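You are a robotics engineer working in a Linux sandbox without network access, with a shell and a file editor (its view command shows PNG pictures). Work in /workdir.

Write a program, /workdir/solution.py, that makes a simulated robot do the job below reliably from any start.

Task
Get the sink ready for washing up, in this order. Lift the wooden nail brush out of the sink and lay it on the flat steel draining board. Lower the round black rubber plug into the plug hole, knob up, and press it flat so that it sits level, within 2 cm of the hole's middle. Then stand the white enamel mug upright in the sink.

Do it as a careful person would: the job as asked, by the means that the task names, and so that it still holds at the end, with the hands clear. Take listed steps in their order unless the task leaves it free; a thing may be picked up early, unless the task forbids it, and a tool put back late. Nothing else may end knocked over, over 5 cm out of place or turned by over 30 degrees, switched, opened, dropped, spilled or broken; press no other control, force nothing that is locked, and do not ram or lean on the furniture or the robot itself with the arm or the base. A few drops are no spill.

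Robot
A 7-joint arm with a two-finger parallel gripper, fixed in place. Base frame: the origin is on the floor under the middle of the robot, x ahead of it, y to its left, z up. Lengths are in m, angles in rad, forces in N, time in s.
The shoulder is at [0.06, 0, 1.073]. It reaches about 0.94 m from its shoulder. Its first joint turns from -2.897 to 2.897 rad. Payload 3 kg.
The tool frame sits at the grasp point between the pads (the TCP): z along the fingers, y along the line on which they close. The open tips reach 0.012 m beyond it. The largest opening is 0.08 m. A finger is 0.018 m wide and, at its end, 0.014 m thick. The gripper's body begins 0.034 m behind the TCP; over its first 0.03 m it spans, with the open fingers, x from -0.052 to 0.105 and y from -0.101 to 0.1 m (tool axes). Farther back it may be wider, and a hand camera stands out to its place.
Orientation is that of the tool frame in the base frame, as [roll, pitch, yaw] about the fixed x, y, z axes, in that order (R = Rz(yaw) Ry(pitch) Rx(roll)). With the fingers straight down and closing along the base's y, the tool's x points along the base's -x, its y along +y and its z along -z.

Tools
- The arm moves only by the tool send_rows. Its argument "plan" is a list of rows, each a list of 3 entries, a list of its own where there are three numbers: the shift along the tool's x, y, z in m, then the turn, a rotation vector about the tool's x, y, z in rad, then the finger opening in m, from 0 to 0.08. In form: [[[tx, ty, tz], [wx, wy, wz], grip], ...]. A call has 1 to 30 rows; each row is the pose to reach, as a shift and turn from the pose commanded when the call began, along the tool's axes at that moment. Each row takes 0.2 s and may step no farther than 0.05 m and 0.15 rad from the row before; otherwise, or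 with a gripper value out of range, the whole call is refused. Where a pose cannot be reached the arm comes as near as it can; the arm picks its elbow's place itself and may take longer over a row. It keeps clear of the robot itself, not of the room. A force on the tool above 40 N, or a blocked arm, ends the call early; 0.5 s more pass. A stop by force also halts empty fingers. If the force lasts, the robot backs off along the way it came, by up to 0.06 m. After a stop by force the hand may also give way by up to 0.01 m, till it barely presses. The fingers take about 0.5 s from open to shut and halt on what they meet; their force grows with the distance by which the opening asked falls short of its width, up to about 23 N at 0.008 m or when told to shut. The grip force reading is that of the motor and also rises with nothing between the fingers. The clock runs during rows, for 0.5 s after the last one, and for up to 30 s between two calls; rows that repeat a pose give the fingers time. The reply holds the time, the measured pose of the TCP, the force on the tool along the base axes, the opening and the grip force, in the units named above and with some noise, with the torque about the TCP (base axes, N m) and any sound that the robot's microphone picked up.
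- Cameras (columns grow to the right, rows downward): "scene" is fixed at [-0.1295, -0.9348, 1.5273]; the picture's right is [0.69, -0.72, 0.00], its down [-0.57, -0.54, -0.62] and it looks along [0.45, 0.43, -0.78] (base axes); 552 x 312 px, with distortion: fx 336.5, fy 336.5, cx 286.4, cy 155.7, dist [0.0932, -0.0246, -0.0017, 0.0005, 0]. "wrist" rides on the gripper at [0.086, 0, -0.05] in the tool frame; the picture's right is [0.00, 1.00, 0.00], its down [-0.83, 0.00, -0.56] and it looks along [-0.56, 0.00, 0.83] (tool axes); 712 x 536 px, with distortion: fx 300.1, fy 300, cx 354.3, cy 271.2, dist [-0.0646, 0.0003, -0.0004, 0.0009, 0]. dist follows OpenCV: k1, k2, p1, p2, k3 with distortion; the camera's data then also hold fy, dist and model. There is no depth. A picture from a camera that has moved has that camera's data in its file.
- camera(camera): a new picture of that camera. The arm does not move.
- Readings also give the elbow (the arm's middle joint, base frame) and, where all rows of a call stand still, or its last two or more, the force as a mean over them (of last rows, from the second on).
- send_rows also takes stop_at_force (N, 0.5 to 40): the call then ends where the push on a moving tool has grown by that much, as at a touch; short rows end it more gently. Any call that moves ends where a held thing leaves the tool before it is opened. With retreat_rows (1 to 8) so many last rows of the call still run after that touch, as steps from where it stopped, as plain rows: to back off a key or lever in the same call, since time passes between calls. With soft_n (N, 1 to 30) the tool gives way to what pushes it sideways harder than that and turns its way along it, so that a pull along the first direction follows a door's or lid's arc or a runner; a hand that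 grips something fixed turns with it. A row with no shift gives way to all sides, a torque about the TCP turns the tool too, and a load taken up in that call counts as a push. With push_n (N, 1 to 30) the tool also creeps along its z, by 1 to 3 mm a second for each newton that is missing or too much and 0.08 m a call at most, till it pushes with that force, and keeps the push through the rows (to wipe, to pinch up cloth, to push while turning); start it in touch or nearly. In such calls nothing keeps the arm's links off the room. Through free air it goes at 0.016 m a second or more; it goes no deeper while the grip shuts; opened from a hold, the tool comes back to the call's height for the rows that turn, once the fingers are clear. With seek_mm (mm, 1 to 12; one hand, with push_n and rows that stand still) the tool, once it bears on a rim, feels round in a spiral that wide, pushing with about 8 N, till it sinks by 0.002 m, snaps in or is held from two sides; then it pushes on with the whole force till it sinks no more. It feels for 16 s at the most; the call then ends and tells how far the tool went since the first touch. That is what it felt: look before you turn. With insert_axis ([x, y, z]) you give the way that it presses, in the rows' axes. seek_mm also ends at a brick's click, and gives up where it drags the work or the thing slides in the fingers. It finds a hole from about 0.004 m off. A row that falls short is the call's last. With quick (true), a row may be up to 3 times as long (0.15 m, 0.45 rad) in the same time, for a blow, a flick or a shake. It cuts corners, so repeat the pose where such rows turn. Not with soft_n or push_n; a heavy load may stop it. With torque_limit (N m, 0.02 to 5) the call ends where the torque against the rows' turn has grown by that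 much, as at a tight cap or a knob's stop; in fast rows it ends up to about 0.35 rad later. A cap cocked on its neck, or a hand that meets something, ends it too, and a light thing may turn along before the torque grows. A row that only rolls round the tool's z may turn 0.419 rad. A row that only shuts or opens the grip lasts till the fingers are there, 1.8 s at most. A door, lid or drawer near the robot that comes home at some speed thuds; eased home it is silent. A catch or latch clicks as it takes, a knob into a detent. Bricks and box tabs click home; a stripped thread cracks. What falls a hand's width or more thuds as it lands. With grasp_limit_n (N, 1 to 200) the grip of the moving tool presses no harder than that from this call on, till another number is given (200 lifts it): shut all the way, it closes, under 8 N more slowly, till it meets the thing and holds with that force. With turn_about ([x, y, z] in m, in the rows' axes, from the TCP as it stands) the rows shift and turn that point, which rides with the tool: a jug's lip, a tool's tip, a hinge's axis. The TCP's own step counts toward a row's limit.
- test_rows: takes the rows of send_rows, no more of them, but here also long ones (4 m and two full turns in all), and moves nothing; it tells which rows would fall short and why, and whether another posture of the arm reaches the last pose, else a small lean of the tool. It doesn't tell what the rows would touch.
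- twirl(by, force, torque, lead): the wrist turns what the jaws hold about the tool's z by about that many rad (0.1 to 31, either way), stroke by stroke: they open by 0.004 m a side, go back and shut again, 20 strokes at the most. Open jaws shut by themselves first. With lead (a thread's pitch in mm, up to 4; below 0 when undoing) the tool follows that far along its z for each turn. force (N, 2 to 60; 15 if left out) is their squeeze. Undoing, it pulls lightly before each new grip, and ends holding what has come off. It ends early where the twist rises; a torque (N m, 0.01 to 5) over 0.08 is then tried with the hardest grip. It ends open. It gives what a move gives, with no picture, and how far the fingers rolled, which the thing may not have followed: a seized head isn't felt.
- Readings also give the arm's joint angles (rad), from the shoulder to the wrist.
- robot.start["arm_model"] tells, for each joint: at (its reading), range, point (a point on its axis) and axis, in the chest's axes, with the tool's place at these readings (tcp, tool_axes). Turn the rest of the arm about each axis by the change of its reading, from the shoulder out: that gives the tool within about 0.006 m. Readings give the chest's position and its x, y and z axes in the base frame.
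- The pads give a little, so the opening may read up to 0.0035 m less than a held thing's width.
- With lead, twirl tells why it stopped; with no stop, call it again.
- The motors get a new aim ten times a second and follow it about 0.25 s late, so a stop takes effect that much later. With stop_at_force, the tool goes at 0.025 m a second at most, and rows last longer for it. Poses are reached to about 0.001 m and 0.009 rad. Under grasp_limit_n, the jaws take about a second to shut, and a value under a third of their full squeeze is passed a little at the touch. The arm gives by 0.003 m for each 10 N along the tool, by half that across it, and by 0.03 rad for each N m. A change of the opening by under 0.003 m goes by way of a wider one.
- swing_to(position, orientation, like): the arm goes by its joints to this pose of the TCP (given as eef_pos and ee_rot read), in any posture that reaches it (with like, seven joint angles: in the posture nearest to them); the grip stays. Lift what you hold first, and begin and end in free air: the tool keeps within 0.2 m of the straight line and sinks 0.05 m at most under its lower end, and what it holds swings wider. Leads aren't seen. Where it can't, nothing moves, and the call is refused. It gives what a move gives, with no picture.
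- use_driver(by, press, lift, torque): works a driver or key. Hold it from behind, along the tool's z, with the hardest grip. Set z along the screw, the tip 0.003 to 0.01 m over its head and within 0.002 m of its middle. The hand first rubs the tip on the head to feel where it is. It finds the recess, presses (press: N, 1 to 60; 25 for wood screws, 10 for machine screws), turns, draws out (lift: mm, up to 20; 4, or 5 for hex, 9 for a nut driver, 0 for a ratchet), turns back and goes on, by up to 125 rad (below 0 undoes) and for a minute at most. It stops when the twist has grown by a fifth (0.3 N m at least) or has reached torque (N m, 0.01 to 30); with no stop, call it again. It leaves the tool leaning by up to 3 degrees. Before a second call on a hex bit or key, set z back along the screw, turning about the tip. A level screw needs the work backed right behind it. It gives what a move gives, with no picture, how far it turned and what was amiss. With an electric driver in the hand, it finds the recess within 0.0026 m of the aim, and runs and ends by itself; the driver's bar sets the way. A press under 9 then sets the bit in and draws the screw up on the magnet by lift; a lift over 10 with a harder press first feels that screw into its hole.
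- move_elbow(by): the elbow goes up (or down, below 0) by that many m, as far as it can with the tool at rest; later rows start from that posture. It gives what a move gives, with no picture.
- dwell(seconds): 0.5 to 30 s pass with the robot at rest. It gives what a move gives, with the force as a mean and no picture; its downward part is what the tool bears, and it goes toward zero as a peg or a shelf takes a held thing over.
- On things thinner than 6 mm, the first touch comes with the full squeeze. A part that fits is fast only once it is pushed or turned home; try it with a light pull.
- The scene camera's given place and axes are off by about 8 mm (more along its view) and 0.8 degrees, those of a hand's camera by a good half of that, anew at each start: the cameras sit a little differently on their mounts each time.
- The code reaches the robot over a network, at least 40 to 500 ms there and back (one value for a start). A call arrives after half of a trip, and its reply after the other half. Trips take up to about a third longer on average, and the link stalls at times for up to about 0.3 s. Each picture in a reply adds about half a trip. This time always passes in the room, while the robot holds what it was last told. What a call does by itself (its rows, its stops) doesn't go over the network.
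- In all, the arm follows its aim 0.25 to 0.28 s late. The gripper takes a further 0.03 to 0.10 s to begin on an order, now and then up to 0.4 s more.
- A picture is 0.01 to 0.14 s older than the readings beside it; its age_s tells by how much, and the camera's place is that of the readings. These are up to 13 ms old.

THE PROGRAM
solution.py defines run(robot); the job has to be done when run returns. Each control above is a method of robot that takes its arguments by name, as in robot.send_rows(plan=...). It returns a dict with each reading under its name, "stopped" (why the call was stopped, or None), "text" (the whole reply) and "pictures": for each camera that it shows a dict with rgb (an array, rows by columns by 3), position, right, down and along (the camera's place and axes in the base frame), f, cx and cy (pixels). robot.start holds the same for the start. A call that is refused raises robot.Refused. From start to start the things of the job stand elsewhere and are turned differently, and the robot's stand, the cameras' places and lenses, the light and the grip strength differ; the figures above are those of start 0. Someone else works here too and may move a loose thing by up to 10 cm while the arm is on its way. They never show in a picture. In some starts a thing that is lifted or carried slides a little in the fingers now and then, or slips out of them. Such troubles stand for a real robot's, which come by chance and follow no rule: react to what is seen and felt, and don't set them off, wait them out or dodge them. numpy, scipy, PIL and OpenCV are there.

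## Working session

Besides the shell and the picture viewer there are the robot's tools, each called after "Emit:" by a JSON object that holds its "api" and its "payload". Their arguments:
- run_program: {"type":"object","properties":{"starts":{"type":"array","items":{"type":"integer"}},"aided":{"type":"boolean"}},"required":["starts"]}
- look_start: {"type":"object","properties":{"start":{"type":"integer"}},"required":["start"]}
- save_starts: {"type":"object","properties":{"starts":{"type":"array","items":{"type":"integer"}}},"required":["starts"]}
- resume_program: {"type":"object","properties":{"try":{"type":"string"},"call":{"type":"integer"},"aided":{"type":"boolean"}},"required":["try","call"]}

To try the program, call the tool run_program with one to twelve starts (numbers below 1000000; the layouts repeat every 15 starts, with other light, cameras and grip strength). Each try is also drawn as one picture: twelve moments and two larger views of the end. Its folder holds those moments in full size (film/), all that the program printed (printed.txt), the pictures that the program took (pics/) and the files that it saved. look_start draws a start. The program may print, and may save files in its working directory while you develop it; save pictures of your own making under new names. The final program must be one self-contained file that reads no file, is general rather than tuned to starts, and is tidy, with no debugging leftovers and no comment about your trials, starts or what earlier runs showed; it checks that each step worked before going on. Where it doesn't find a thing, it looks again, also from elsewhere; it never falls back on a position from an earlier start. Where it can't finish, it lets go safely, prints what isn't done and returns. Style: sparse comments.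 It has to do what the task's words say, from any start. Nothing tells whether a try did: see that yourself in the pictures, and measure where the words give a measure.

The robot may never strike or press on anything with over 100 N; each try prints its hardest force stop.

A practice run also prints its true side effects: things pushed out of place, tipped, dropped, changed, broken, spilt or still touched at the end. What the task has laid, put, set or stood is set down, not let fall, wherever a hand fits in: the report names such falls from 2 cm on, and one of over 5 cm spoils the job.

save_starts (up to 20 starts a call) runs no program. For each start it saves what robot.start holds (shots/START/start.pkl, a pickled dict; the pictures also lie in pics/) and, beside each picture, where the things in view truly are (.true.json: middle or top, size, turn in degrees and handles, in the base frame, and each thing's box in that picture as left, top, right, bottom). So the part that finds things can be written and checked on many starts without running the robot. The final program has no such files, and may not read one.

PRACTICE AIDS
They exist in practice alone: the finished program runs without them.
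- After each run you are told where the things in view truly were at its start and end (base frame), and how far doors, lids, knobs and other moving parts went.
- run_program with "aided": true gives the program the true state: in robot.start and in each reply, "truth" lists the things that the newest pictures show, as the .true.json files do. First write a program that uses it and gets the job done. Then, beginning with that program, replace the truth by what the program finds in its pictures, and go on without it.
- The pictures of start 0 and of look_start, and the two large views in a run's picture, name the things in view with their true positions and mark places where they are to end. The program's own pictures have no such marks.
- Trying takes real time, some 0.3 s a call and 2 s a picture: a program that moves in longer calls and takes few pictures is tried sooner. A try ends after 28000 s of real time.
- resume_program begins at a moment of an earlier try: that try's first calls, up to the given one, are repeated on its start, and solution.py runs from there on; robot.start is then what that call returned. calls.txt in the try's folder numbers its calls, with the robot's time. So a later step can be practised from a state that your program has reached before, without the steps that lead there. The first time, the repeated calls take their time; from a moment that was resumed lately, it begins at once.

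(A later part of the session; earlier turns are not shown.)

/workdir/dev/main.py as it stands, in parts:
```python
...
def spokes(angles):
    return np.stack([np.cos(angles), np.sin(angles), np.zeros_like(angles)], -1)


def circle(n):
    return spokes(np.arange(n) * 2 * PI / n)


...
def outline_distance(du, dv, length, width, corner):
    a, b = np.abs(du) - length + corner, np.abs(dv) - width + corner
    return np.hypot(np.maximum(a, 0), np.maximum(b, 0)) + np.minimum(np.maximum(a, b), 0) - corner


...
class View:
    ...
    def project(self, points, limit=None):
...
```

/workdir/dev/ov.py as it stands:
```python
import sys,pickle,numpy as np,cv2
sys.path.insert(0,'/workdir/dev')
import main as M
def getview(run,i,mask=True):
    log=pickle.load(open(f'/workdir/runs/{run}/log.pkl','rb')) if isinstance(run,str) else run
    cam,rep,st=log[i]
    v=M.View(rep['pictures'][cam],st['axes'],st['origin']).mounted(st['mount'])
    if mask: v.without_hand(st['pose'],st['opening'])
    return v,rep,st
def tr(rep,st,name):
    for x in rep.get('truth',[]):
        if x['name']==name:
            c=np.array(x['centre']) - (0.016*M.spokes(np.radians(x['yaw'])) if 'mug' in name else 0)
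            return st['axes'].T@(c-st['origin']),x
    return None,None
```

Emit:
{"api": "run_program", "payload": {"starts": [31,46,47,48,49,50,51,52,53,54,55,56], "aided": true}}

```text
start 31: the program ran to its end; ended at 168 s after 90 calls; force stops 0; side effects: none; picture: runs/011_start31/film.png
truly, at the start (base frame, m): nail brush middle [0.55, -0.344, 0.657], turned -135.0 degrees; draining board top [0.156, -0.658, 0.794], turned -135.0 degrees; sink plug middle [0.142, -0.559, 0.808], turned -135.0 degrees; plug hole top [0.542, -0.335, 0.632], turned -135.0 degrees; enamel mug middle [0.258, -0.671, 0.834], turned 62.0 degrees; sink top [0.55, -0.344, 0.64], turned -135.0 degrees; tap spout middle [0.567, -0.497, 0.961], turned to 0.0 degrees (shut 0.0, open 40.0); tap lever middle [0.543, -0.628, 0.928], turned to -0.0 degrees (shut 0.0, open 80.0)
truly, at the end (base frame, m): nail brush middle [0.087, -0.68, 0.811], turned 135.0 degrees; draining board top [0.156, -0.658, 0.794], turned -135.0 degrees; sink plug middle [0.542, -0.335, 0.646], turned -134.0 degrees; plug hole top [0.542, -0.335, 0.632], turned -135.0 degrees; enamel mug middle [0.411, -0.393, 0.68], turned 109.0 degrees; sink top [0.55, -0.344, 0.64], turned -135.0 degrees; hand gel pump middle [0.343, -0.879, 1.019], slid to -0.0 (shut 0.0, open 0.012); dish soap cap middle [0.395, -0.837, 0.964], turned -147.0 degrees; foam soap pump middle [0.296, -0.941, 0.947], slid to -0.0 (shut 0.0, open 0.014); hand gel bottle middle [0.346, -0.883, 0.896], turned -135.0 degrees; dish soap bottle middle [0.395, -0.837, 0.876], turned -147.0 degrees
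truly, parts that move: tap spout turns from 0 (shut) to 40 (open) degrees: 0 at the start, 0 to 0 on the way, 0 at the end; tap lever turns from 0 (shut) to 80 (open) degrees: -0 at the start, -0 to -0 on the way, -0 at the end; hand gel pump slides from 0 (shut) to 12 (open) mm: -0 at the start, -0 to -0 on the way, -0 at the end; foam soap pump slides from 0 (shut) to 14 (open) mm: -0 at the start, -0 to -0 on the way, -0 at the end
The sink is ready.

start 46: the program ran to its end; ended at 276 s after 120 calls; force stops 0; side effects: none; picture: runs/011_start46/film.png
truly, at the start (base frame, m): nail brush middle [0.55, -0.344, 0.657], turned -135.0 degrees; draining board top [0.156, -0.658, 0.794], turned -135.0 degrees; sink plug middle [0.142, -0.559, 0.808], turned -135.0 degrees; plug hole top [0.542, -0.335, 0.632], turned -135.0 degrees; enamel mug middle [0.258, -0.671, 0.834], turned 62.0 degrees; sink top [0.55, -0.344, 0.64], turned -135.0 degrees; sink drawer middle [0.105, -0.63, 0.68], slid to 0.0 (shut 0.0, open 0.33); tap spout middle [0.567, -0.497, 0.961], turned to 0.0 degrees (shut 0.0, open 40.0); dish soap cap middle [0.395, -0.837, 0.964], turned -147.0 degrees; hand gel pump middle [0.343, -0.879, 1.019], slid to -0.0 (shut 0.0, open 0.012); tap lever middle [0.543, -0.628, 0.928], turned to -0.0 degrees (shut 0.0, open 80.0)
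truly, at the end (base frame, m): nail brush middle [0.087, -0.679, 0.811], turned 135.0 degrees; draining board top [0.156, -0.658, 0.794], turned -135.0 degrees; sink plug middle [0.542, -0.336, 0.646], turned -135.0 degrees; plug hole top [0.542, -0.335, 0.632], turned -135.0 degrees; enamel mug middle [0.397, -0.381, 0.68], turned 107.0 degrees; sink top [0.55, -0.344, 0.64], turned -135.0 degrees; sink drawer middle [0.105, -0.63, 0.68], slid to 0.0 (shut 0.0, open 0.33); hand gel pump middle [0.343, -0.879, 1.019], slid to -0.0 (shut 0.0, open 0.012); dish soap cap middle [0.395, -0.837, 0.964], turned -147.0 degrees; foam soap pump middle [0.296, -0.941, 0.947], slid to -0.0 (shut 0.0, open 0.014); hand gel bottle middle [0.346, -0.883, 0.896], turned -135.0 degrees; dish soap bottle middle [0.395, -0.837, 0.876], turned -147.0 degrees
truly, parts that move: sink drawer slides from 0 (shut) to 330 (open) mm: 0 at the start, 0 to 0 on the way, 0 at the end; tap spout turns from 0 (shut) to 40 (open) degrees: 0 at the start, 0 to 0 on the way, 0 at the end; hand gel pump slides from 0 (shut) to 12 (open) mm: -0 at the start, -0 to -0 on the way, -0 at the end; tap lever turns from 0 (shut) to 80 (open) degrees: -0 at the start, -0 to -0 on the way, -0 at the end; foam soap pump slides from 0 (shut) to 14 (open) mm: -0 at the start, -0 to -0 on the way, -0 at the end
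Trying again: the brush slipped out of the fingers.
The sink is ready.

start 47: the program ran to its end; ended at 177 s after 86 calls; force stops 0; side effects: none; picture: runs/011_start47/film.png
truly, at the start (base frame, m): nail brush middle [0.379, 0.515, 0.657], turned -45.0 degrees; draining board top [0.693, 0.12, 0.794], turned -45.0 degrees; sink plug middle [0.665, 0.105, 0.808], turned 136.0 degrees; plug hole top [0.371, 0.506, 0.632], turned -45.0 degrees; enamel mug middle [0.821, 0.083, 0.834], turned 63.0 degrees; sink top [0.379, 0.515, 0.64], turned -45.0 degrees; tap spout middle [0.532, 0.532, 0.961], turned to 0.0 degrees (shut 0.0, open 40.0)
truly, at the end (base frame, m): nail brush middle [0.656, 0.248, 0.811], turned -135.0 degrees; draining board top [0.693, 0.12, 0.794], turned -45.0 degrees; sink plug middle [0.37, 0.507, 0.646], turned 149.0 degrees; plug hole top [0.371, 0.506, 0.632], turned -45.0 degrees; enamel mug middle [0.451, 0.39, 0.68], turned 52.0 degrees; sink top [0.379, 0.515, 0.64], turned -45.0 degrees; sink drawer middle [0.666, 0.07, 0.68], slid to 0.0 (shut 0.0, open 0.33); hand gel pump middle [0.914, 0.308, 1.019], slid to -0.0 (shut 0.0, open 0.012); dish soap cap middle [0.873, 0.359, 0.964], turned -57.0 degrees; foam soap pump middle [0.977, 0.261, 0.947], slid to -0.0 (shut 0.0, open 0.014); hand gel bottle middle [0.918, 0.311, 0.896], turned -45.0 degrees; dish soap bottle middle [0.873, 0.359, 0.876], turned -57.0 degrees
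truly, parts that move: tap spout turns from 0 (shut) to 40 (open) degrees: 0 at the start, 0 to 0 on the way, 0 at the end; tap lever turns from 0 (shut) to 80 (open) degrees: -0 at the start, -0 to -0 on the way, -0 at the end; sink drawer slides from 0 (shut) to 330 (open) mm: 0 at the start, 0 to 0 on the way, 0 at the end; hand gel pump slides from 0 (shut) to 12 (open) mm: -0 at the start, -0 to -0 on the way, -0 at the end; foam soap pump slides from 0 (shut) to 14 (open) mm: -0 at the start, -0 to -0 on the way, -0 at the end; centre sink door turns from 0 (shut) to 100 (open) degrees: 0 at the start, 0 to 0 on the way, 0 at the end; stickered sink door turns from 0 (shut) to 88 (open) degrees: 0 at the start, 0 to 0 on the way, 0 at the end
The sink is ready.

start 48: the program ran to its end; ended at 190 s after 78 calls; force stops 0; side effects: none; picture: runs/011_start48/film.png
truly, at the start (base frame, m): nail brush middle [0.414, 0.55, 0.657], turned -45.0 degrees; draining board top [0.728, 0.156, 0.794], turned -45.0 degrees; sink plug middle [0.595, 0.151, 0.808], turned 135.0 degrees; plug hole top [0.406, 0.542, 0.632], turned -45.0 degrees; enamel mug middle [0.7, 0.218, 0.834], turned -108.0 degrees; sink top [0.414, 0.55, 0.64], turned -45.0 degrees
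truly, at the end (base frame, m): nail brush middle [0.706, 0.043, 0.811], turned -135.0 degrees; draining board top [0.728, 0.156, 0.794], turned -45.0 degrees; sink plug middle [0.406, 0.542, 0.646], turned 136.0 degrees; plug hole top [0.406, 0.542, 0.632], turned -45.0 degrees; enamel mug middle [0.497, 0.408, 0.68], turned -137.0 degrees; sink top [0.414, 0.55, 0.64], turned -45.0 degrees; sink drawer middle [0.701, 0.105, 0.68], slid to 0.0 (shut 0.0, open 0.33); hand gel pump middle [0.949, 0.343, 1.019], slid to -0.0 (shut 0.0, open 0.012); dish soap cap middle [0.908, 0.395, 0.964], turned -57.0 degrees; foam soap pump middle [1.012, 0.296, 0.947], slid to -0.0 (shut 0.0, open 0.014); hand gel bottle middle [0.954, 0.346, 0.896], turned -45.0 degrees; dish soap bottle middle [0.908, 0.395, 0.876], turned -57.0 degrees
truly, parts that move: tap spout turns from 0 (shut) to 40 (open) degrees: 0 at the start, 0 to 0 on the way, 0 at the end; tap lever turns from 0 (shut) to 80 (open) degrees: -0 at the start, -0 to -0 on the way, -0 at the end; sink drawer slides from 0 (shut) to 330 (open) mm: 0 at the start, 0 to 0 on the way, 0 at the end; hand gel pump slides from 0 (shut) to 12 (open) mm: -0 at the start, -0 to -0 on the way, -0 at the end; foam soap pump slides from 0 (shut) to 14 (open) mm: -0 at the start, -0 to -0 on the way, -0 at the end
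The sink is ready.

start 49: the program ran to its end; ended at 176 s after 85 calls; force stops 0; side effects: none; picture: runs/011_start49/film.png
truly, at the start (base frame, m): nail brush middle [0.238, 0.656, 0.657], turned -45.0 degrees; draining board top [0.552, 0.262, 0.794], turned -45.0 degrees; sink plug middle [0.453, 0.247, 0.808], turned -45.0 degrees; plug hole top [0.229, 0.648, 0.632], turned -45.0 degrees; enamel mug middle [0.729, 0.297, 0.834], turned -136.0 degrees; sink top [0.238, 0.656, 0.64], turned -45.0 degrees; tap spout middle [0.391, 0.673, 0.961], turned to 0.0 degrees (shut 0.0, open 40.0)
truly, at the end (base frame, m): nail brush middle [0.512, 0.384, 0.811], turned -135.0 degrees; draining board top [0.552, 0.262, 0.794], turned -45.0 degrees; sink plug middle [0.229, 0.648, 0.646], turned -44.0 degrees; plug hole top [0.229, 0.648, 0.632], turned -45.0 degrees; enamel mug middle [0.287, 0.517, 0.68], turned -168.0 degrees; sink top [0.238, 0.656, 0.64], turned -45.0 degrees; hand gel pump middle [0.773, 0.449, 1.019], slid to -0.0 (shut 0.0, open 0.012); dish soap cap middle [0.731, 0.501, 0.964], turned -57.0 degrees; foam soap pump middle [0.835, 0.402, 0.947], slid to -0.0 (shut 0.0, open 0.014); hand gel bottle middle [0.777, 0.452, 0.896], turned -45.0 degrees; dish soap bottle middle [0.731, 0.501, 0.876], turned -57.0 degrees
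truly, parts that move: tap spout turns from 0 (shut) to 40 (open) degrees: 0 at the start, 0 to 0 on the way, 0 at the end; tap lever turns from 0 (shut) to 80 (open) degrees: -0 at the start, -0 to -0 on the way, -0 at the end; hand gel pump slides from 0 (shut) to 12 (open) mm: -0 at the start, -0 to -0 on the way, -0 at the end; foam soap pump slides from 0 (shut) to 14 (open) mm: -0 at the start, -0 to -0 on the way, -0 at the end
The sink is ready.

start 50: the program ran to its end; ended at 174 s after 88 calls; force stops 0; side effects: none; picture: runs/011_start50/film.png
truly, at the start (base frame, m): nail brush middle [0.732, 0.096, 0.657], turned -90.0 degrees; draining board top [0.675, -0.405, 0.794], turned -90.0 degrees; sink plug middle [0.595, -0.345, 0.808], turned -90.0 degrees; plug hole top [0.72, 0.096, 0.632], turned -90.0 degrees; enamel mug middle [0.709, -0.452, 0.834], turned -86.0 degrees; sink top [0.732, 0.096, 0.64], turned -90.0 degrees; tap spout middle [0.852, 0.0, 0.961], turned to 0.0 degrees (shut 0.0, open 40.0)
truly, at the end (base frame, m): nail brush middle [0.539, -0.49, 0.811], turned -90.0 degrees; draining board top [0.675, -0.405, 0.794], turned -90.0 degrees; sink plug middle [0.72, 0.096, 0.646], turned -90.0 degrees; plug hole top [0.72, 0.096, 0.632], turned -90.0 degrees; enamel mug middle [0.674, -0.056, 0.68], turned -42.0 degrees; sink top [0.732, 0.096, 0.64], turned -90.0 degrees; sink drawer middle [0.62, -0.421, 0.68], slid to 0.0 (shut 0.0, open 0.33); hand gel pump middle [0.964, -0.429, 1.019], slid to -0.0 (shut 0.0, open 0.012); dish soap cap middle [0.971, -0.363, 0.964], turned -102.0 degrees; foam soap pump middle [0.975, -0.507, 0.947], slid to -0.0 (shut 0.0, open 0.014); hand gel bottle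 middle [0.969, -0.43, 0.896], turned -90.0 degrees; dish soap bottle middle [0.971, -0.363, 0.876], turned -102.0 degrees
truly, parts that move: tap spout turns from 0 (shut) to 40 (open) degrees: 0 at the start, 0 to 0 on the way, 0 at the end; tap lever turns from 0 (shut) to 80 (open) degrees: -0 at the start, -0 to -0 on the way, -0 at the end; sink drawer slides from 0 (shut) to 330 (open) mm: 0 at the start, 0 to 0 on the way, 0 at the end; hand gel pump slides from 0 (shut) to 12 (open) mm: -0 at the start, -0 to -0 on the way, -0 at the end; foam soap pump slides from 0 (shut) to 14 (open) mm: -0 at the start, -0 to -0 on the way, -0 at the end
The sink is ready.

start 51: the program ran to its end; ended at 205 s after 105 calls; force stops 0; side effects: none; picture: runs/011_start51/film.png
truly, at the start (base frame, m): nail brush middle [0.379, 0.586, 0.657], turned -45.0 degrees; draining board top [0.693, 0.191, 0.794], turned -45.0 degrees; sink plug middle [0.594, 0.177, 0.808], turned -45.0 degrees; plug hole top [0.37, 0.577, 0.632], turned -45.0 degrees; enamel mug middle [0.693, 0.229, 0.834], turned 39.0 degrees; sink top [0.379, 0.586, 0.64], turned -45.0 degrees; tap spout middle [0.532, 0.603, 0.961], turned to 0.0 degrees (shut 0.0, open 40.0)
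truly, at the end (base frame, m): nail brush middle [0.712, 0.062, 0.811], turned -135.0 degrees; draining board top [0.693, 0.191, 0.794], turned -45.0 degrees; sink plug middle [0.371, 0.577, 0.646], turned -31.0 degrees; plug hole top [0.37, 0.577, 0.632], turned -45.0 degrees; enamel mug middle [0.453, 0.46, 0.68], turned 38.0 degrees; sink top [0.379, 0.586, 0.64], turned -45.0 degrees; hand gel pump middle [0.914, 0.379, 1.019], slid to -0.0 (shut 0.0, open 0.012); dish soap cap middle [0.872, 0.43, 0.964], turned -57.0 degrees; foam soap pump middle [0.977, 0.332, 0.947], slid to -0.0 (shut 0.0, open 0.014); hand gel bottle middle [0.918, 0.382, 0.896], turned -45.0 degrees; dish soap bottle middle [0.872, 0.43, 0.876], turned -57.0 degrees
truly, parts that move: tap spout turns from 0 (shut) to 40 (open) degrees: 0 at the start, 0 to 0 on the way, 0 at the end; tap lever turns from 0 (shut) to 80 (open) degrees: -0 at the start, -0 to -0 on the way, -0 at the end; hand gel pump slides from 0 (shut) to 12 (open) mm: -0 at the start, -0 to -0 on the way, -0 at the end; foam soap pump slides from 0 (shut) to 14 (open) mm: -0 at the start, -0 to -0 on the way, -0 at the end
The sink is ready.

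start 52: the program ran to its end; ended at 166 s after 84 calls; force stops 0; side effects: none; picture: runs/011_start52/film.png
truly, at the start (base frame, m): nail brush middle [0.682, 0.196, 0.657], turned -90.0 degrees; draining board top [0.625, -0.305, 0.794], turned -90.0 degrees; sink plug middle [0.545, -0.245, 0.808], turned -90.0 degrees; plug hole top [0.67, 0.196, 0.632], turned -90.0 degrees; enamel mug middle [0.676, -0.286, 0.834], turned 1.0 degrees; sink top [0.682, 0.196, 0.64], turned -90.0 degrees
truly, at the end (base frame, m): nail brush middle [0.571, -0.41, 0.811], turned 180.0 degrees; draining board top [0.625, -0.305, 0.794], turned -90.0 degrees; sink plug middle [0.669, 0.196, 0.646], turned -90.0 degrees; plug hole top [0.67, 0.196, 0.632], turned -90.0 degrees; enamel mug middle [0.744, 0.049, 0.68], turned -16.0 degrees; sink top [0.682, 0.196, 0.64], turned -90.0 degrees; hand gel pump middle [0.914, -0.329, 1.019], slid to -0.0 (shut 0.0, open 0.012); dish soap cap middle [0.921, -0.263, 0.964], turned -102.0 degrees; foam soap pump middle [0.925, -0.406, 0.947], slid to -0.0 (shut 0.0, open 0.014); hand gel bottle middle [0.919, -0.33, 0.896], turned -90.0 degrees; dish soap bottle middle [0.921, -0.263, 0.876], turned -102.0 degrees
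truly, parts that move: tap spout turns from 0 (shut) to 40 (open) degrees: 0 at the start, 0 to 0 on the way, 0 at the end; tap lever turns from 0 (shut) to 80 (open) degrees: -0 at the start, -0 to -0 on the way, -0 at the end; hand gel pump slides from 0 (shut) to 12 (open) mm: -0 at the start, -0 to -0 on the way, -0 at the end; foam soap pump slides from 0 (shut) to 14 (open) mm: -0 at the start, -0 to -0 on the way, -0 at the end
The sink is ready.

start 53: the program ran to its end; ended at 110 s after 50 calls; force stops 0; side effects: nail brush was dropped, not set down; nail brush was let fall 12 cm into its place; picture: runs/011_start53/film.png
truly, at the start (base frame, m): nail brush middle [0.682, 0.196, 0.657], turned -90.0 degrees; draining board top [0.625, -0.305, 0.794], turned -90.0 degrees; sink plug middle [0.545, -0.245, 0.808], turned -90.0 degrees; plug hole top [0.67, 0.196, 0.632], turned -90.0 degrees; enamel mug middle [0.495, -0.398, 0.834], turned 114.0 degrees; sink top [0.682, 0.196, 0.64], turned -90.0 degrees; tap spout middle [0.802, 0.1, 0.961], turned to 0.0 degrees (shut 0.0, open 40.0); tap lever middle [0.878, -0.011, 0.928], turned to -0.0 degrees (shut 0.0, open 80.0)
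truly, at the end (base frame, m): nail brush middle [0.604, -0.066, 0.658], turned 177.0 degrees; draining board top [0.625, -0.305, 0.794], turned -90.0 degrees; sink plug middle [0.545, -0.245, 0.808], turned -90.0 degrees; plug hole top [0.67, 0.196, 0.632], turned -90.0 degrees; enamel mug middle [0.495, -0.398, 0.834], turned 114.0 degrees; sink top [0.682, 0.196, 0.64], turned -90.0 degrees; sink drawer middle [0.57, -0.321, 0.68], slid to 0.0 (shut 0.0, open 0.33); hand gel pump middle [0.914, -0.329, 1.019], slid to -0.0 (shut 0.0, open 0.012); dish soap cap middle [0.921, -0.263, 0.964], turned -102.0 degrees; foam soap pump middle [0.925, -0.406, 0.947], slid to -0.0 (shut 0.0, open 0.014); hand gel bottle middle [0.919, -0.33, 0.896], turned -90.0 degrees; dish soap bottle middle [0.921, -0.263, 0.876], turned -102.0 degrees
truly, parts that move: tap spout turns from 0 (shut) to 40 (open) degrees: 0 at the start, 0 to 0 on the way, 0 at the end; tap lever turns from 0 (shut) to 80 (open) degrees: -0 at the start, -0 to -0 on the way, -0 at the end; sink drawer slides from 0 (shut) to 330 (open) mm: 0 at the start, 0 to 0 on the way, 0 at the end; hand gel pump slides from 0 (shut) to 12 (open) mm: -0 at the start, -0 to -0 on the way, -0 at the end; foam soap pump slides from 0 (shut) to 14 (open) mm: -0 at the start, -0 to -0 on the way, -0 at the end; stickered sink door turns from 0 (shut) to 88 (open) degrees: 0 at the start, 0 to 0 on the way, 0 at the end
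Trying again: the brush slipped out of the fingers.
Trying again: there is no room for the hand.
Trying again: there is no room for the hand.
Trying again: there is no room for the hand.
Trying again: there is no room for the hand.
Trying again: there is no room for the hand.
Giving up: it went wrong too often.
Not done: the brush is not laid on the draining board; the plug is not pressed into the plug hole; the mug is not standing in the sink.

start 54: the program ran to its end; ended at 163 s after 80 calls; force stops 0; side effects: none; picture: runs/011_start54/film.png
truly, at the start (base frame, m): nail brush middle [0.379, 0.656, 0.657], turned -45.0 degrees; draining board top [0.693, 0.262, 0.794], turned -45.0 degrees; sink plug middle [0.594, 0.248, 0.808], turned -45.0 degrees; plug hole top [0.37, 0.648, 0.632], turned -45.0 degrees; enamel mug middle [0.712, 0.437, 0.834], turned 144.0 degrees; sink top [0.379, 0.656, 0.64], turned -45.0 degrees
truly, at the end (base frame, m): nail brush middle [0.758, 0.234, 0.811], turned -135.0 degrees; draining board top [0.693, 0.262, 0.794], turned -45.0 degrees; sink plug middle [0.371, 0.648, 0.646], turned -45.0 degrees; plug hole top [0.37, 0.648, 0.632], turned -45.0 degrees; enamel mug middle [0.456, 0.554, 0.68], turned 84.0 degrees; sink top [0.379, 0.656, 0.64], turned -45.0 degrees; sink drawer middle [0.665, 0.211, 0.68], slid to 0.0 (shut 0.0, open 0.33); hand gel pump middle [0.914, 0.45, 1.019], slid to -0.0 (shut 0.0, open 0.012); dish soap cap middle [0.872, 0.501, 0.964], turned -57.0 degrees; foam soap pump middle [0.977, 0.402, 0.947], slid to -0.0 (shut 0.0, open 0.014); hand gel bottle middle [0.918, 0.453, 0.896], turned -45.0 degrees; dish soap bottle middle [0.872, 0.501, 0.876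], turned -57.0 degrees
truly, parts that move: tap spout turns from 0 (shut) to 40 (open) degrees: 0 at the start, 0 to 0 on the way, 0 at the end; tap lever turns from 0 (shut) to 80 (open) degrees: -0 at the start, -0 to -0 on the way, -0 at the end; sink drawer slides from 0 (shut) to 330 (open) mm: 0 at the start, 0 to 0 on the way, 0 at the end; hand gel pump slides from 0 (shut) to 12 (open) mm: -0 at the start, -0 to -0 on the way, -0 at the end; foam soap pump slides from 0 (shut) to 14 (open) mm: -0 at the start, -0 to -0 on the way, -0 at the end
The sink is ready.

start 55: the program ran to its end; ended at 170 s after 82 calls; force stops 0; side effects: none; picture: runs/011_start55/film.png
truly, at the start (base frame, m): nail brush middle [0.732, 0.146, 0.657], turned -90.0 degrees; draining board top [0.675, -0.355, 0.794], turned -90.0 degrees; sink plug middle [0.643, -0.263, 0.808], turned -90.0 degrees; plug hole top [0.72, 0.146, 0.632], turned -90.0 degrees; enamel mug middle [0.613, -0.465, 0.834], turned 103.0 degrees; sink top [0.732, 0.146, 0.64], turned -90.0 degrees
truly, at the end (base frame, m): nail brush middle [0.734, -0.343, 0.811], turned -135.0 degrees; draining board top [0.675, -0.355, 0.794], turned -90.0 degrees; sink plug middle [0.72, 0.146, 0.646], turned -91.0 degrees; plug hole top [0.72, 0.146, 0.632], turned -90.0 degrees; enamel mug middle [0.668, 0.004, 0.68], turned 177.0 degrees; sink top [0.732, 0.146, 0.64], turned -90.0 degrees; sink drawer middle [0.62, -0.371, 0.68], slid to 0.0 (shut 0.0, open 0.33); hand gel pump middle [0.964, -0.379, 1.019], slid to -0.0 (shut 0.0, open 0.012); dish soap cap middle [0.971, -0.313, 0.964], turned -102.0 degrees; foam soap pump middle [0.975, -0.456, 0.947], slid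 to -0.0 (shut 0.0, open 0.014); hand gel bottle middle [0.969, -0.38, 0.896], turned -90.0 degrees; dish soap bottle middle [0.971, -0.313, 0.876], turned -102.0 degrees
truly, parts that move: tap spout turns from 0 (shut) to 40 (open) degrees: 0 at the start, 0 to 0 on the way, 0 at the end; tap lever turns from 0 (shut) to 80 (open) degrees: -0 at the start, -0 to -0 on the way, -0 at the end; sink drawer slides from 0 (shut) to 330 (open) mm: 0 at the start, 0 to 0 on the way, 0 at the end; hand gel pump slides from 0 (shut) to 12 (open) mm: -0 at the start, -0 to -0 on the way, -0 at the end; foam soap pump slides from 0 (shut) to 14 (open) mm: -0 at the start, -0 to -0 on the way, -0 at the end; centre sink door turns from 0 (shut) to 100 (open) degrees: 0 at the start, 0 to 0 on the way, 0 at the end; stickered sink door turns from 0 (shut) to 88 (open) degrees: 0 at the start, 0 to 0 on the way, 0 at the end
The sink is ready.

start 56: the program ran to its end; ended at 202 s after 104 calls; force stops 0; side effects: none; picture: runs/011_start56/film.png
truly, at the start (base frame, m): nail brush middle [0.55, -0.344, 0.657], turned -135.0 degrees; draining board top [0.156, -0.658, 0.794], turned -135.0 degrees; sink plug middle [0.112, -0.673, 0.808], turned 134.0 degrees; plug hole top [0.542, -0.335, 0.632], turned -135.0 degrees; enamel mug middle [0.255, -0.611, 0.834], turned 26.0 degrees; sink top [0.55, -0.344, 0.64], turned -135.0 degrees
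truly, at the end (base frame, m): nail brush middle [0.111, -0.509, 0.811], turned -135.0 degrees; draining board top [0.156, -0.658, 0.794], turned -135.0 degrees; sink plug middle [0.542, -0.335, 0.646], turned 103.0 degrees; plug hole top [0.542, -0.335, 0.632], turned -135.0 degrees; enamel mug middle [0.411, -0.393, 0.68], turned 100.0 degrees; sink top [0.55, -0.344, 0.64], turned -135.0 degrees; sink drawer middle [0.105, -0.63, 0.68], slid to 0.0 (shut 0.0, open 0.33); hand gel pump middle [0.343, -0.879, 1.019], slid to -0.0 (shut 0.0, open 0.012); dish soap cap middle [0.395, -0.837, 0.964], turned -147.0 degrees; foam soap pump middle [0.296, -0.941, 0.947], slid to -0.0 (shut 0.0, open 0.014); hand gel bottle middle [0.346, -0.883, 0.896], turned -135.0 degrees; dish soap bottle middle [0.395, -0.837, 0.876], turned -147.0 degrees
truly, parts that move: tap spout turns from 0 (shut) to 40 (open) degrees: 0 at the start, 0 to 0 on the way, 0 at the end; tap lever turns from 0 (shut) to 80 (open) degrees: -0 at the start, -0 to -0 on the way, -0 at the end; sink drawer slides from 0 (shut) to 330 (open) mm: 0 at the start, 0 to 0 on the way, 0 at the end; hand gel pump slides from 0 (shut) to 12 (open) mm: -0 at the start, -0 to -0 on the way, -0 at the end; foam soap pump slides from 0 (shut) to 14 (open) mm: -0 at the start, -0 to -0 on the way, -0 at the end
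The sink is ready.
```

```bash
cd /workdir && grep -n "" runs/011_start53/trace.txt | cut -c1-170 | sed -n 24,64p; echo; grep -n "" runs/011_start46/trace.txt | cut -c1-170 | sed -n 28,100p
```

```text
24:  35.2 grip 0.08 0.08 0.1
25:  35.2 choose [-0.002, -0.0017, 0.663, 179.3, 0.0, 0.0] cpu 0.0
26:  36.9 glide [-0.002, -0.0017, 0.708, 179.3, 0.0, 0.0] err [0.3, 0.1, 1.2, 3.6, -2.0, 1.6]  [-0.1, 0.2, 0.0] 0.08
27:  36.9 pic 6
28:  36.9 find brush [-0.052, 0.0436, 0.64, 161.6] 0.48 terr [ -3.3 -14.1] tilt 0 cpu 0.5
29:  38.8 grip 0.08 0.08 0.0
30:  40.4 glide [-0.0016, -0.06, 0.74, 179.5, -0.1, 0.1] err [-0.9, 0.1, -1.0, 0.0, 0.0, -2.2]  [-0.5, 0.4, 0.0] 0.08
31:  45.0 glide [0.0, -0.11, 0.9, 90.0, 0.0, 0.0] err [-0.6, 1.2, -1.1, -1.2, 3.0, -5.6]  [0.5, 0.6, -0.4] 0.08
32:  45.0 pic 7
33:  45.0 find brush [-0.049, 0.0568, 0.64, 0.7] 0.89 terr [-0.3 -1. ] tilt 0 cpu 0.7
34:  45.0 find brush None 0.00  cpu 0.0
35:  45.0 find brush [-0.049, 0.0568, 0.64, 0.7] 0.89 terr [-0.3 -1. ] tilt 0 cpu 0.9
36:  45.0 choose [-0.049, 0.0568, 0.663, 180.7, 18.9, 0.0] cpu 0.1
37:  51.8 glide [-0.049, -0.06, 0.74, 180.7, 18.9, 0.0] err [-0.1, 0.2, 0.1, -0.4, -5.0, 0.6]  [-0.8, -0.5, 0.3] 0.08
38:  53.7 glide [-0.049, 0.0568, 0.708, 180.7, 18.9, 0.0] err [0.2, -0.1, 0.7, -2.4, -2.0, 0.4]  [-0.1, 0.3, 0.4] 0.08
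39:  53.7 pic 8
40:  53.7 find brush [-0.0487, 0.0581, 0.64, -2.1] 0.89 terr [-0.   0.4] tilt 0 cpu 0.7
41:  53.7 choose [-0.0487, 0.0581, 0.663, 177.9, 18.9, 0.0] cpu 0.0
42:  55.7 grip 0.074 0.074 0.0
43:  56.8 glide [-0.0487, 0.0581, 0.708, 177.9, 18.9, 0.0] err [-0.5, 0.1, -0.1, 0.6, -2.0, -1.6]  [0.1, -1.1, 0.2] 0.074
44:  60.0 glide [-0.0487, 0.0581, 0.663, 177.9, 18.9, 0.0] err [0.3, -1.4, 0.1, 2.6, 5.0, 3.6]  [-0.2, -0.3, 0.3] 0.074
45:  61.5 grip 0.0 0.0352 38.5
46:  62.9 glide [-0.0482, 0.0569, 0.6981, 178.0, 19.2, 0.2] err [-1.2, 0.6, 0.7, 0.0, 0.0, 0.0]  [0.6, 0.3, -0.6] 0.0352
47:  62.9 choose [0.406, 0.0074, 0.8171, 90.0, 19.2, 0.0] cpu 0.0
48:  62.9 route 0.025 3 cpu 1.3
49:  66.6 glide [-0.02, -0.06, 0.6988, 178.0, 19.2, 0.2] err [1.1, -0.7, -2.1, -2.0, 0.0, 0.0]  [0.5, -0.1, 0.2] 0.0352
50:  71.7 grip 0.074 0.0742 0.0
51:  72.9 grip 0.08 0.08 0.0
52:  74.8 glide [0.3154, -0.106, 0.9225, 108.9, 18.9, 0.0] err [-0.1, 0.2, -0.4, 0.0, 0.0, 0.0]  [-0.1, 1.0, 0.0] 0.08
53:  74.8 recovered
54:  75.8 grip 0.08 0.08 0.1
55:  79.1 glide [0.0, -0.11, 0.9, 90.0, 0.0, 0.0] err [0.3, -1.5, 1.4, 6.8, 0.0, 3.6]  [0.5, 0.3, -0.7] 0.08
56:  79.1 pic 9
57:  79.1 find brush [0.2491, -0.0797, 0.64, 86.8] 0.92 terr [-12.9  -1. ] tilt 90 cpu 0.8
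58:  79.1 find brush None 0.00  cpu 0.0
59:  79.1 find brush [0.2491, -0.0797, 0.64, 86.8] 0.92 terr [-12.9  -1. ] tilt 90 cpu 0.7
60:  81.9 grip 0.08 0.08 0.0
61:  84.0 grip 0.08 0.08 0.1
62:  85.8 glide [0.0004, -0.1115, 0.9515, 90.4, 0.0, 0.2] err [0.1, 1.1, -1.1, 0.0, 0.0, 0.0]  [-0.6, -1.1, 0.1] 0.08
63:  85.8 recovered
64:  86.9 grip 0.08 0.08 0.0

28:  43.8 find brush [-0.0014, 0.0, 0.64, 0.4] 0.87 terr [-2.   0.5] tilt 0 cpu 1.0
29:  43.8 choose [-0.0014, 0.0, 0.663, 180.4, 9.7, 0.0] cpu 0.0
30:  47.2 grip 0.074 0.0738 0.1
31:  50.7 glide [-0.0014, 0.0, 0.663, 180.4, 9.7, 0.0] err [-1.1, 1.2, -0.1, 0.9, -4.0, -0.4]  [0.1, 0.1, 0.7] 0.0738
32:  52.6 grip 0.0 0.0356 36.0
33:  54.4 glide [-0.0025, 0.0012, 0.6981, 180.4, 9.5, -0.0] err [-0.2, -0.4, 0.5, 0.0, 0.0, 0.0]  [0.1, -0.8, 0.5] 0.0366
34:  54.4 choose [0.566, -0.0909, 0.8171, 90.0, 9.5, 0.0] cpu 0.0
35:  54.4 route 0.025 3 cpu 3.4
36:  61.6 grip 0.074 0.0743 0.1
37:  63.1 grip 0.08 0.0796 0.1
38:  65.3 glide [-0.0021, 0.0007, 0.7482, 180.4, 9.5, 0.0] err [-0.4, 0.3, 0.1, 0.0, -0.0, -2.0]  [-0.1, -1.4, 0.1] 0.0796
39:  65.3 recovered
40:  66.8 grip 0.08 0.0796 0.0
41:  68.7 glide [-0.0026, -0.06, 0.7482, 180.4, 9.5, 0.0] err [0.3, -0.2, -0.1, 0.0, -0.0, -2.0]  [-0.3, -0.5, 0.1] 0.0796
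42:  73.6 glide [0.0, -0.11, 0.9, 90.0, 0.0, 0.0] err [-0.8, -0.0, 0.1, -2.2, 2.0, -5.6]  [0.1, -0.3, 0.7] 0.0796
43:  73.6 pic 7
44:  73.6 find brush [-0.0076, -0.005, 0.64, -5.7] 0.91 terr [-0.5  0.5] tilt 0 cpu 0.7
45:  73.6 find brush None 0.00  cpu 0.0
46:  73.6 find brush [-0.0076, -0.005, 0.64, -5.7] 0.91 terr [-0.5  0.5] tilt 0 cpu 0.6
47:  77.2 grip 0.08 0.0796 0.0
48:  77.2 choose [-0.0076, -0.005, 0.663, 174.3, 0.0, 0.0] cpu 0.0
49:  82.1 glide [-0.0008, -0.06, 0.74, 174.3, 0.0, 0.0] err [0.2, 0.8, 0.4, 0.2, -7.0, -0.6]  [-0.3, 0.0, -0.4] 0.0796
50:  83.9 glide [-0.0076, -0.005, 0.708, 174.3, 0.0, 0.0] err [-1.0, -0.1, -0.2, -0.8, 2.0, -1.6]  [-0.6, -0.8, 0.1] 0.0796
51:  83.9 pic 8
52:  83.9 find brush [-0.0781, -0.0022, 0.64, -5.7] 0.82 terr [-1.7  0.4] tilt 0 cpu 0.4
53:  83.9 choose [-0.0781, -0.0022, 0.663, 174.3, 0.0, 0.0] cpu 0.0
54:  87.0 glide [-0.0781, -0.0022, 0.708, 174.3, 0.0, 0.0] err [0.2, -1.3, 0.4, -0.8, 2.0, -3.6]  [0.8, -0.3, -0.2] 0.0796
55:  87.0 pic 9
56:  87.0 find brush [-0.0754, -0.0025, 0.64, -6.1] 0.81 terr [1.  0.1] tilt 0 cpu 0.9
57:  87.0 choose [-0.0754, -0.0025, 0.663, 173.9, 0.0, 0.0] cpu 0.0
58:  90.3 grip 0.074 0.074 0.0
59:  94.0 glide [-0.0754, -0.0025, 0.663, 173.9, 0.0, 0.0] err [0.1, 0.4, -0.4, 4.4, -5.0, 1.6]  [-0.6, -1.2, 0.5] 0.074
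60:  95.8 grip 0.0 0.0355 36.0
61:  97.5 glide [-0.0753, -0.0021, 0.6977, 174.2, -0.4, 0.1] err [-0.4, 0.4, -0.6, 2.0, 5.0, 3.0]  [0.1, 0.1, -0.5] 0.0355
62:  97.5 choose [0.566, -0.092, 0.8167, 90.0, -0.4, 0.0] cpu 0.0
63:  97.5 route 0.025 3 cpu 1.4
64: 101.7 glide [-0.0756, -0.06, 0.6971, 174.3, -0.1, 0.3] err [0.4, 0.6, 1.3, 0.0, 0.0, 0.0]  [-0.8, 0.2, -0.4] 0.0355
65: 108.3 glide [0.566, -0.092, 0.98, 90.0, -0.4, 0.0] err [-0.5, -2.5, -0.3, -5.2, 0.0, 1.6]  [0.9, 0.6, -0.7] 0.0355
66: 110.6 glide [0.566, -0.092, 0.8567, 90.0, -0.4, 0.0] err [0.2, -0.5, 0.1, 1.8, -3.0, -3.6]  [0.5, 0.1, -0.2] 0.0355
67: 110.6 pic 10
68: 110.6 find plug [0.4418, -0.1372, 0.794, 0.0] 0.44 terr [ 0.6 -0.3] tilt 0 cpu 0.3
69: 110.6 find mug [0.6389, -0.1477, 0.794, 0.0] 0.04 terr [ 185.2 -176.7] tilt 0 cpu 0.2
70: 117.4 glide [0.566, -0.092, 0.8087, 90.0, -0.4, 0.0] err [-0.9, 0.5, 8.0, 1.8, 0.0, 3.6] TOUCH [0.1, 0.0, 0.0] 0.0355
71: 117.4 touch_down above 0.0
72: 118.9 grip 0.074 0.0732 0.1
73: 120.9 glide [0.5651, -0.0916, 0.8617, 90.1, -0.4, 0.2] err [-0.1, -0.2, -0.7, 0.0, 0.0, 0.0]  [-0.9, -0.3, -0.5] 0.0732
74: 122.5 grip 0.08 0.0796 0.1
75: 122.5 pic 11
76: 122.5 find brush [0.565, -0.0915, 0.794, 90.0] 0.86 terr [ 0.1 -0.5] tilt 0 cpu 1.1
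77: 125.8 grip 0.08 0.0796 0.1
78: 125.8 choose [0.4408, -0.1369, 0.8145, 90.0, 0.0, 0.0] cpu 0.0
79: 128.4 glide [0.4408, -0.12, 0.92, 90.1, -0.4, 0.2] err [0.3, -0.0, -0.3, 0.0, 0.0, 0.0]  [-0.5, -1.4, 0.4] 0.0796
80: 130.2 glide [0.4408, -0.1369, 0.8595, 90.0, 0.0, 0.0] err [-0.5, 0.7, -0.2, 1.8, 2.0, 0.4]  [0.2, -0.2, -0.4] 0.0796
81: 130.2 pic 12
82: 130.2 find plug [0.4414, -0.1372, 0.794, 0.0] 0.80 terr [ 0.2 -0.3] tilt 0 cpu 0.4
83: 130.2 find brush [0.5539, -0.1165, 0.794, 50.1] 0.48 terr [-11.1 -25.5] tilt 0 cpu 0.5
84: 130.2 find mug [0.3804, -0.1204, 0.794, 0.0] 0.04 terr [ -73.3 -149.3] tilt 0 cpu 0.2
85: 130.2 choose [0.4414, -0.1372, 0.8145, 90.0, 0.0, 0.0] cpu 0.0
86: 133.6 grip 0.032 0.0315 0.0
87: 135.1 glide [0.4414, -0.1372, 0.8395, 90.0, 0.0, 0.0] err [1.1, -0.3, 0.2, 1.8, 2.0, 0.4]  [0.7, 0.0, 0.5] 0.0315
88: 136.6 glide [0.4414, -0.1372, 0.8395, 90.0, 0.0, 0.0] err [-0.4, 0.2, 0.3, -9.2, 2.0, 0.6]  [0.1, 0.7, -1.5] 0.0315
89: 138.0 glide [0.4414, -0.1372, 0.8395, 90.0, 0.0, 0.0] err [-0.3, 0.2, 0.2, 1.8, 2.0, -0.4]  [1.7, 0.1, 0.9] 0.0315
90: 139.4 glide [0.4414, -0.1372, 0.8395, 90.0, 0.0, 0.0] err [0.6, -0.7, 0.3, 1.8, -5.0, -3.6]  [0.5, -0.4, -0.1] 0.0315
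91: 144.2 glide [0.4414, -0.1372, 0.8065, 90.0, 0.0, 0.0] err [-0.2, -0.2, 8.1, 1.8, -5.0, -3.6] TOUCH [-0.3, -0.4, -1.1] 0.0315
92: 144.2 touch_down above 0.1
93: 145.6 glide [0.4412, -0.1374, 0.8161, 90.1, -0.3, -0.2] err [-0.1, -0.1, 0.2, 0.0, 0.0, 0.0]  [0.4, -0.3, -0.5] 0.0315
94: 147.1 grip 0.0 0.0187 36.2
95: 148.9 glide [0.4412, -0.1374, 0.8514, 90.1, -0.2, 0.1] err [-0.4, 0.2, -0.5, 0.0, 0.0, 0.0]  [-0.4, 0.3, 0.0] 0.0187
96: 152.6 glide [0.14, -0.07, 0.8509, 90.1, -0.2, 0.1] err [1.0, 0.3, -0.7, 0.0, 0.0, 0.0]  [-0.1, 0.1, 0.6] 0.0187
97: 155.0 glide [0.09, -0.0552, 0.7024, 90.0, -0.2, 0.0] err [-0.4, -0.8, -1.1, 1.8, 0.0, 1.6]  [-0.3, -0.4, -0.9] 0.0185
98: 155.0 pic 13
99: 155.0 hole True 0.59 [-0.7 -3.7 -6.8  0.6  1.2 -2.1] terr [-0.1  0.4  0. ]
100: 155.0 held [ 0.8 -0.4  0. ] 0.76 terr [-0.1  0.1  1.4] tilt 7
```

View /workdir/runs/011_start53/film.png

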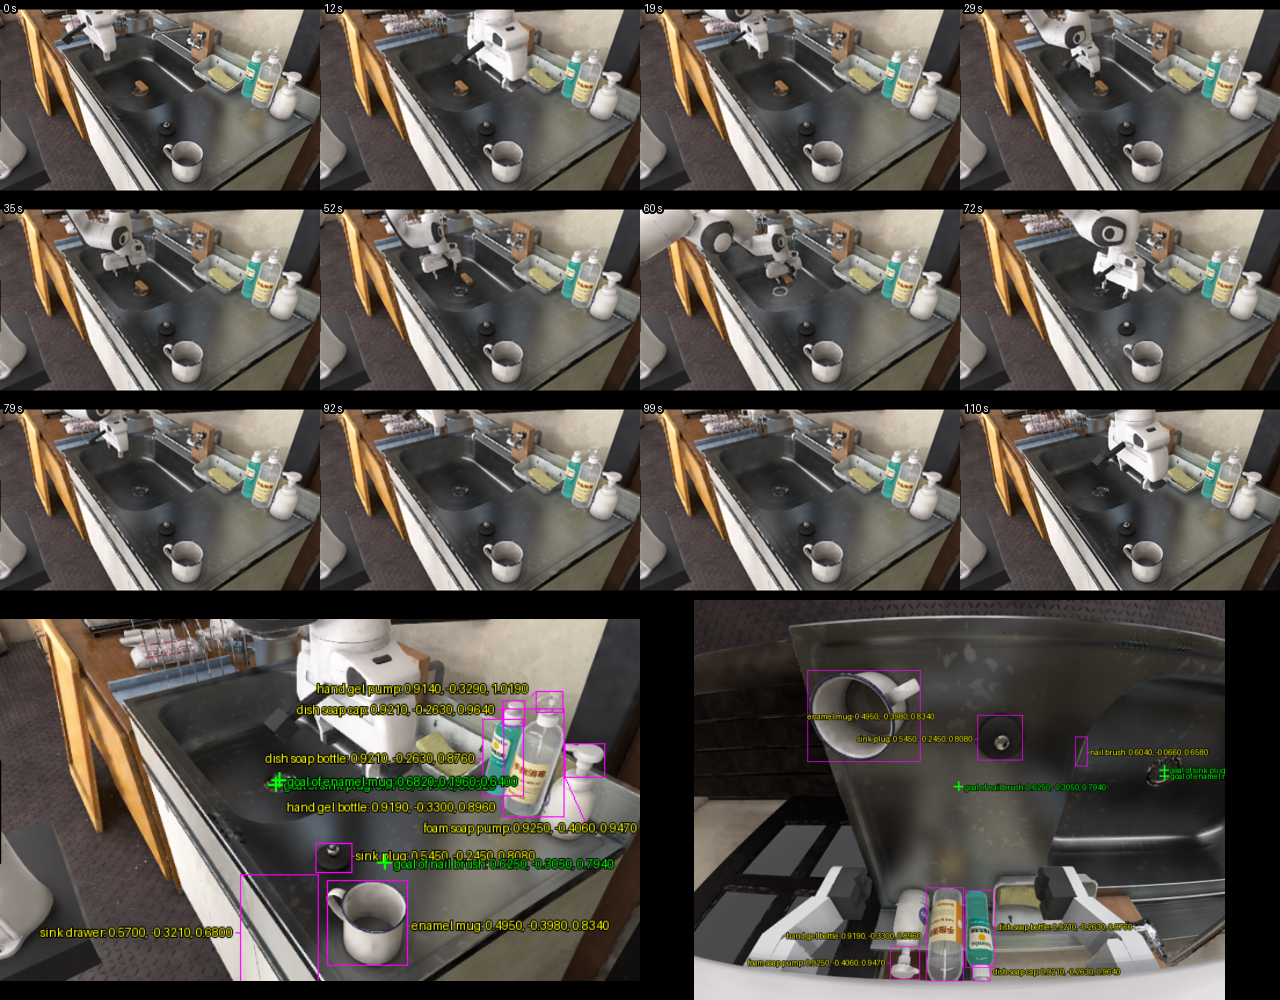

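```bash
cd /workdir/dev && python3 - <<'E'
import ov,main as M,numpy as np,cv2
v,rep,st=ov.getview('011_start53',9)
im=cv2.resize(np.uint8(np.clip(v.rgb*1.6,0,255)),None,fx=2,fy=2,interpolation=cv2.INTER_CUBIC)
for z,col in ((0.6401,(255,0,0)),(0.70,(0,255,0)),(0.786,(0,0,255))):
    a=np.linspace(0,2*np.pi,200); d=M.spokes(a); r=np.linspace(0.05,0.45,800)
    P=d[:,None]*r[None,:,None]+(0,-0.01,z)
    rise=np.clip((z-.64)/.154,0,1)**.6
    w=M.outline_distance(P[...,0],P[...,1]+.01,.255+.05*rise,.165+.04*rise,.05+.06*rise)
    Q=P[np.arange(200),np.abs(w).argmin(1)]
    for p in v.project(Q): cv2.circle(im,tuple(np.int32(p*2+.5)),1,col,-1)
c,x=ov.tr(rep,st,'nail brush'); print(c,x)
cv2.imwrite('/tmp/m.png',im[...,::-1])
E
```

```text
[ 0.26203289 -0.07878926  0.658     ] {'name': 'nail brush', 'centre': [0.604, -0.066, 0.658], 'size': [0.095, 0.036, 0.034], 'yaw': 177.0, 'tilt': 90, 'foot_top_z': [0.64, 0.676]}
```

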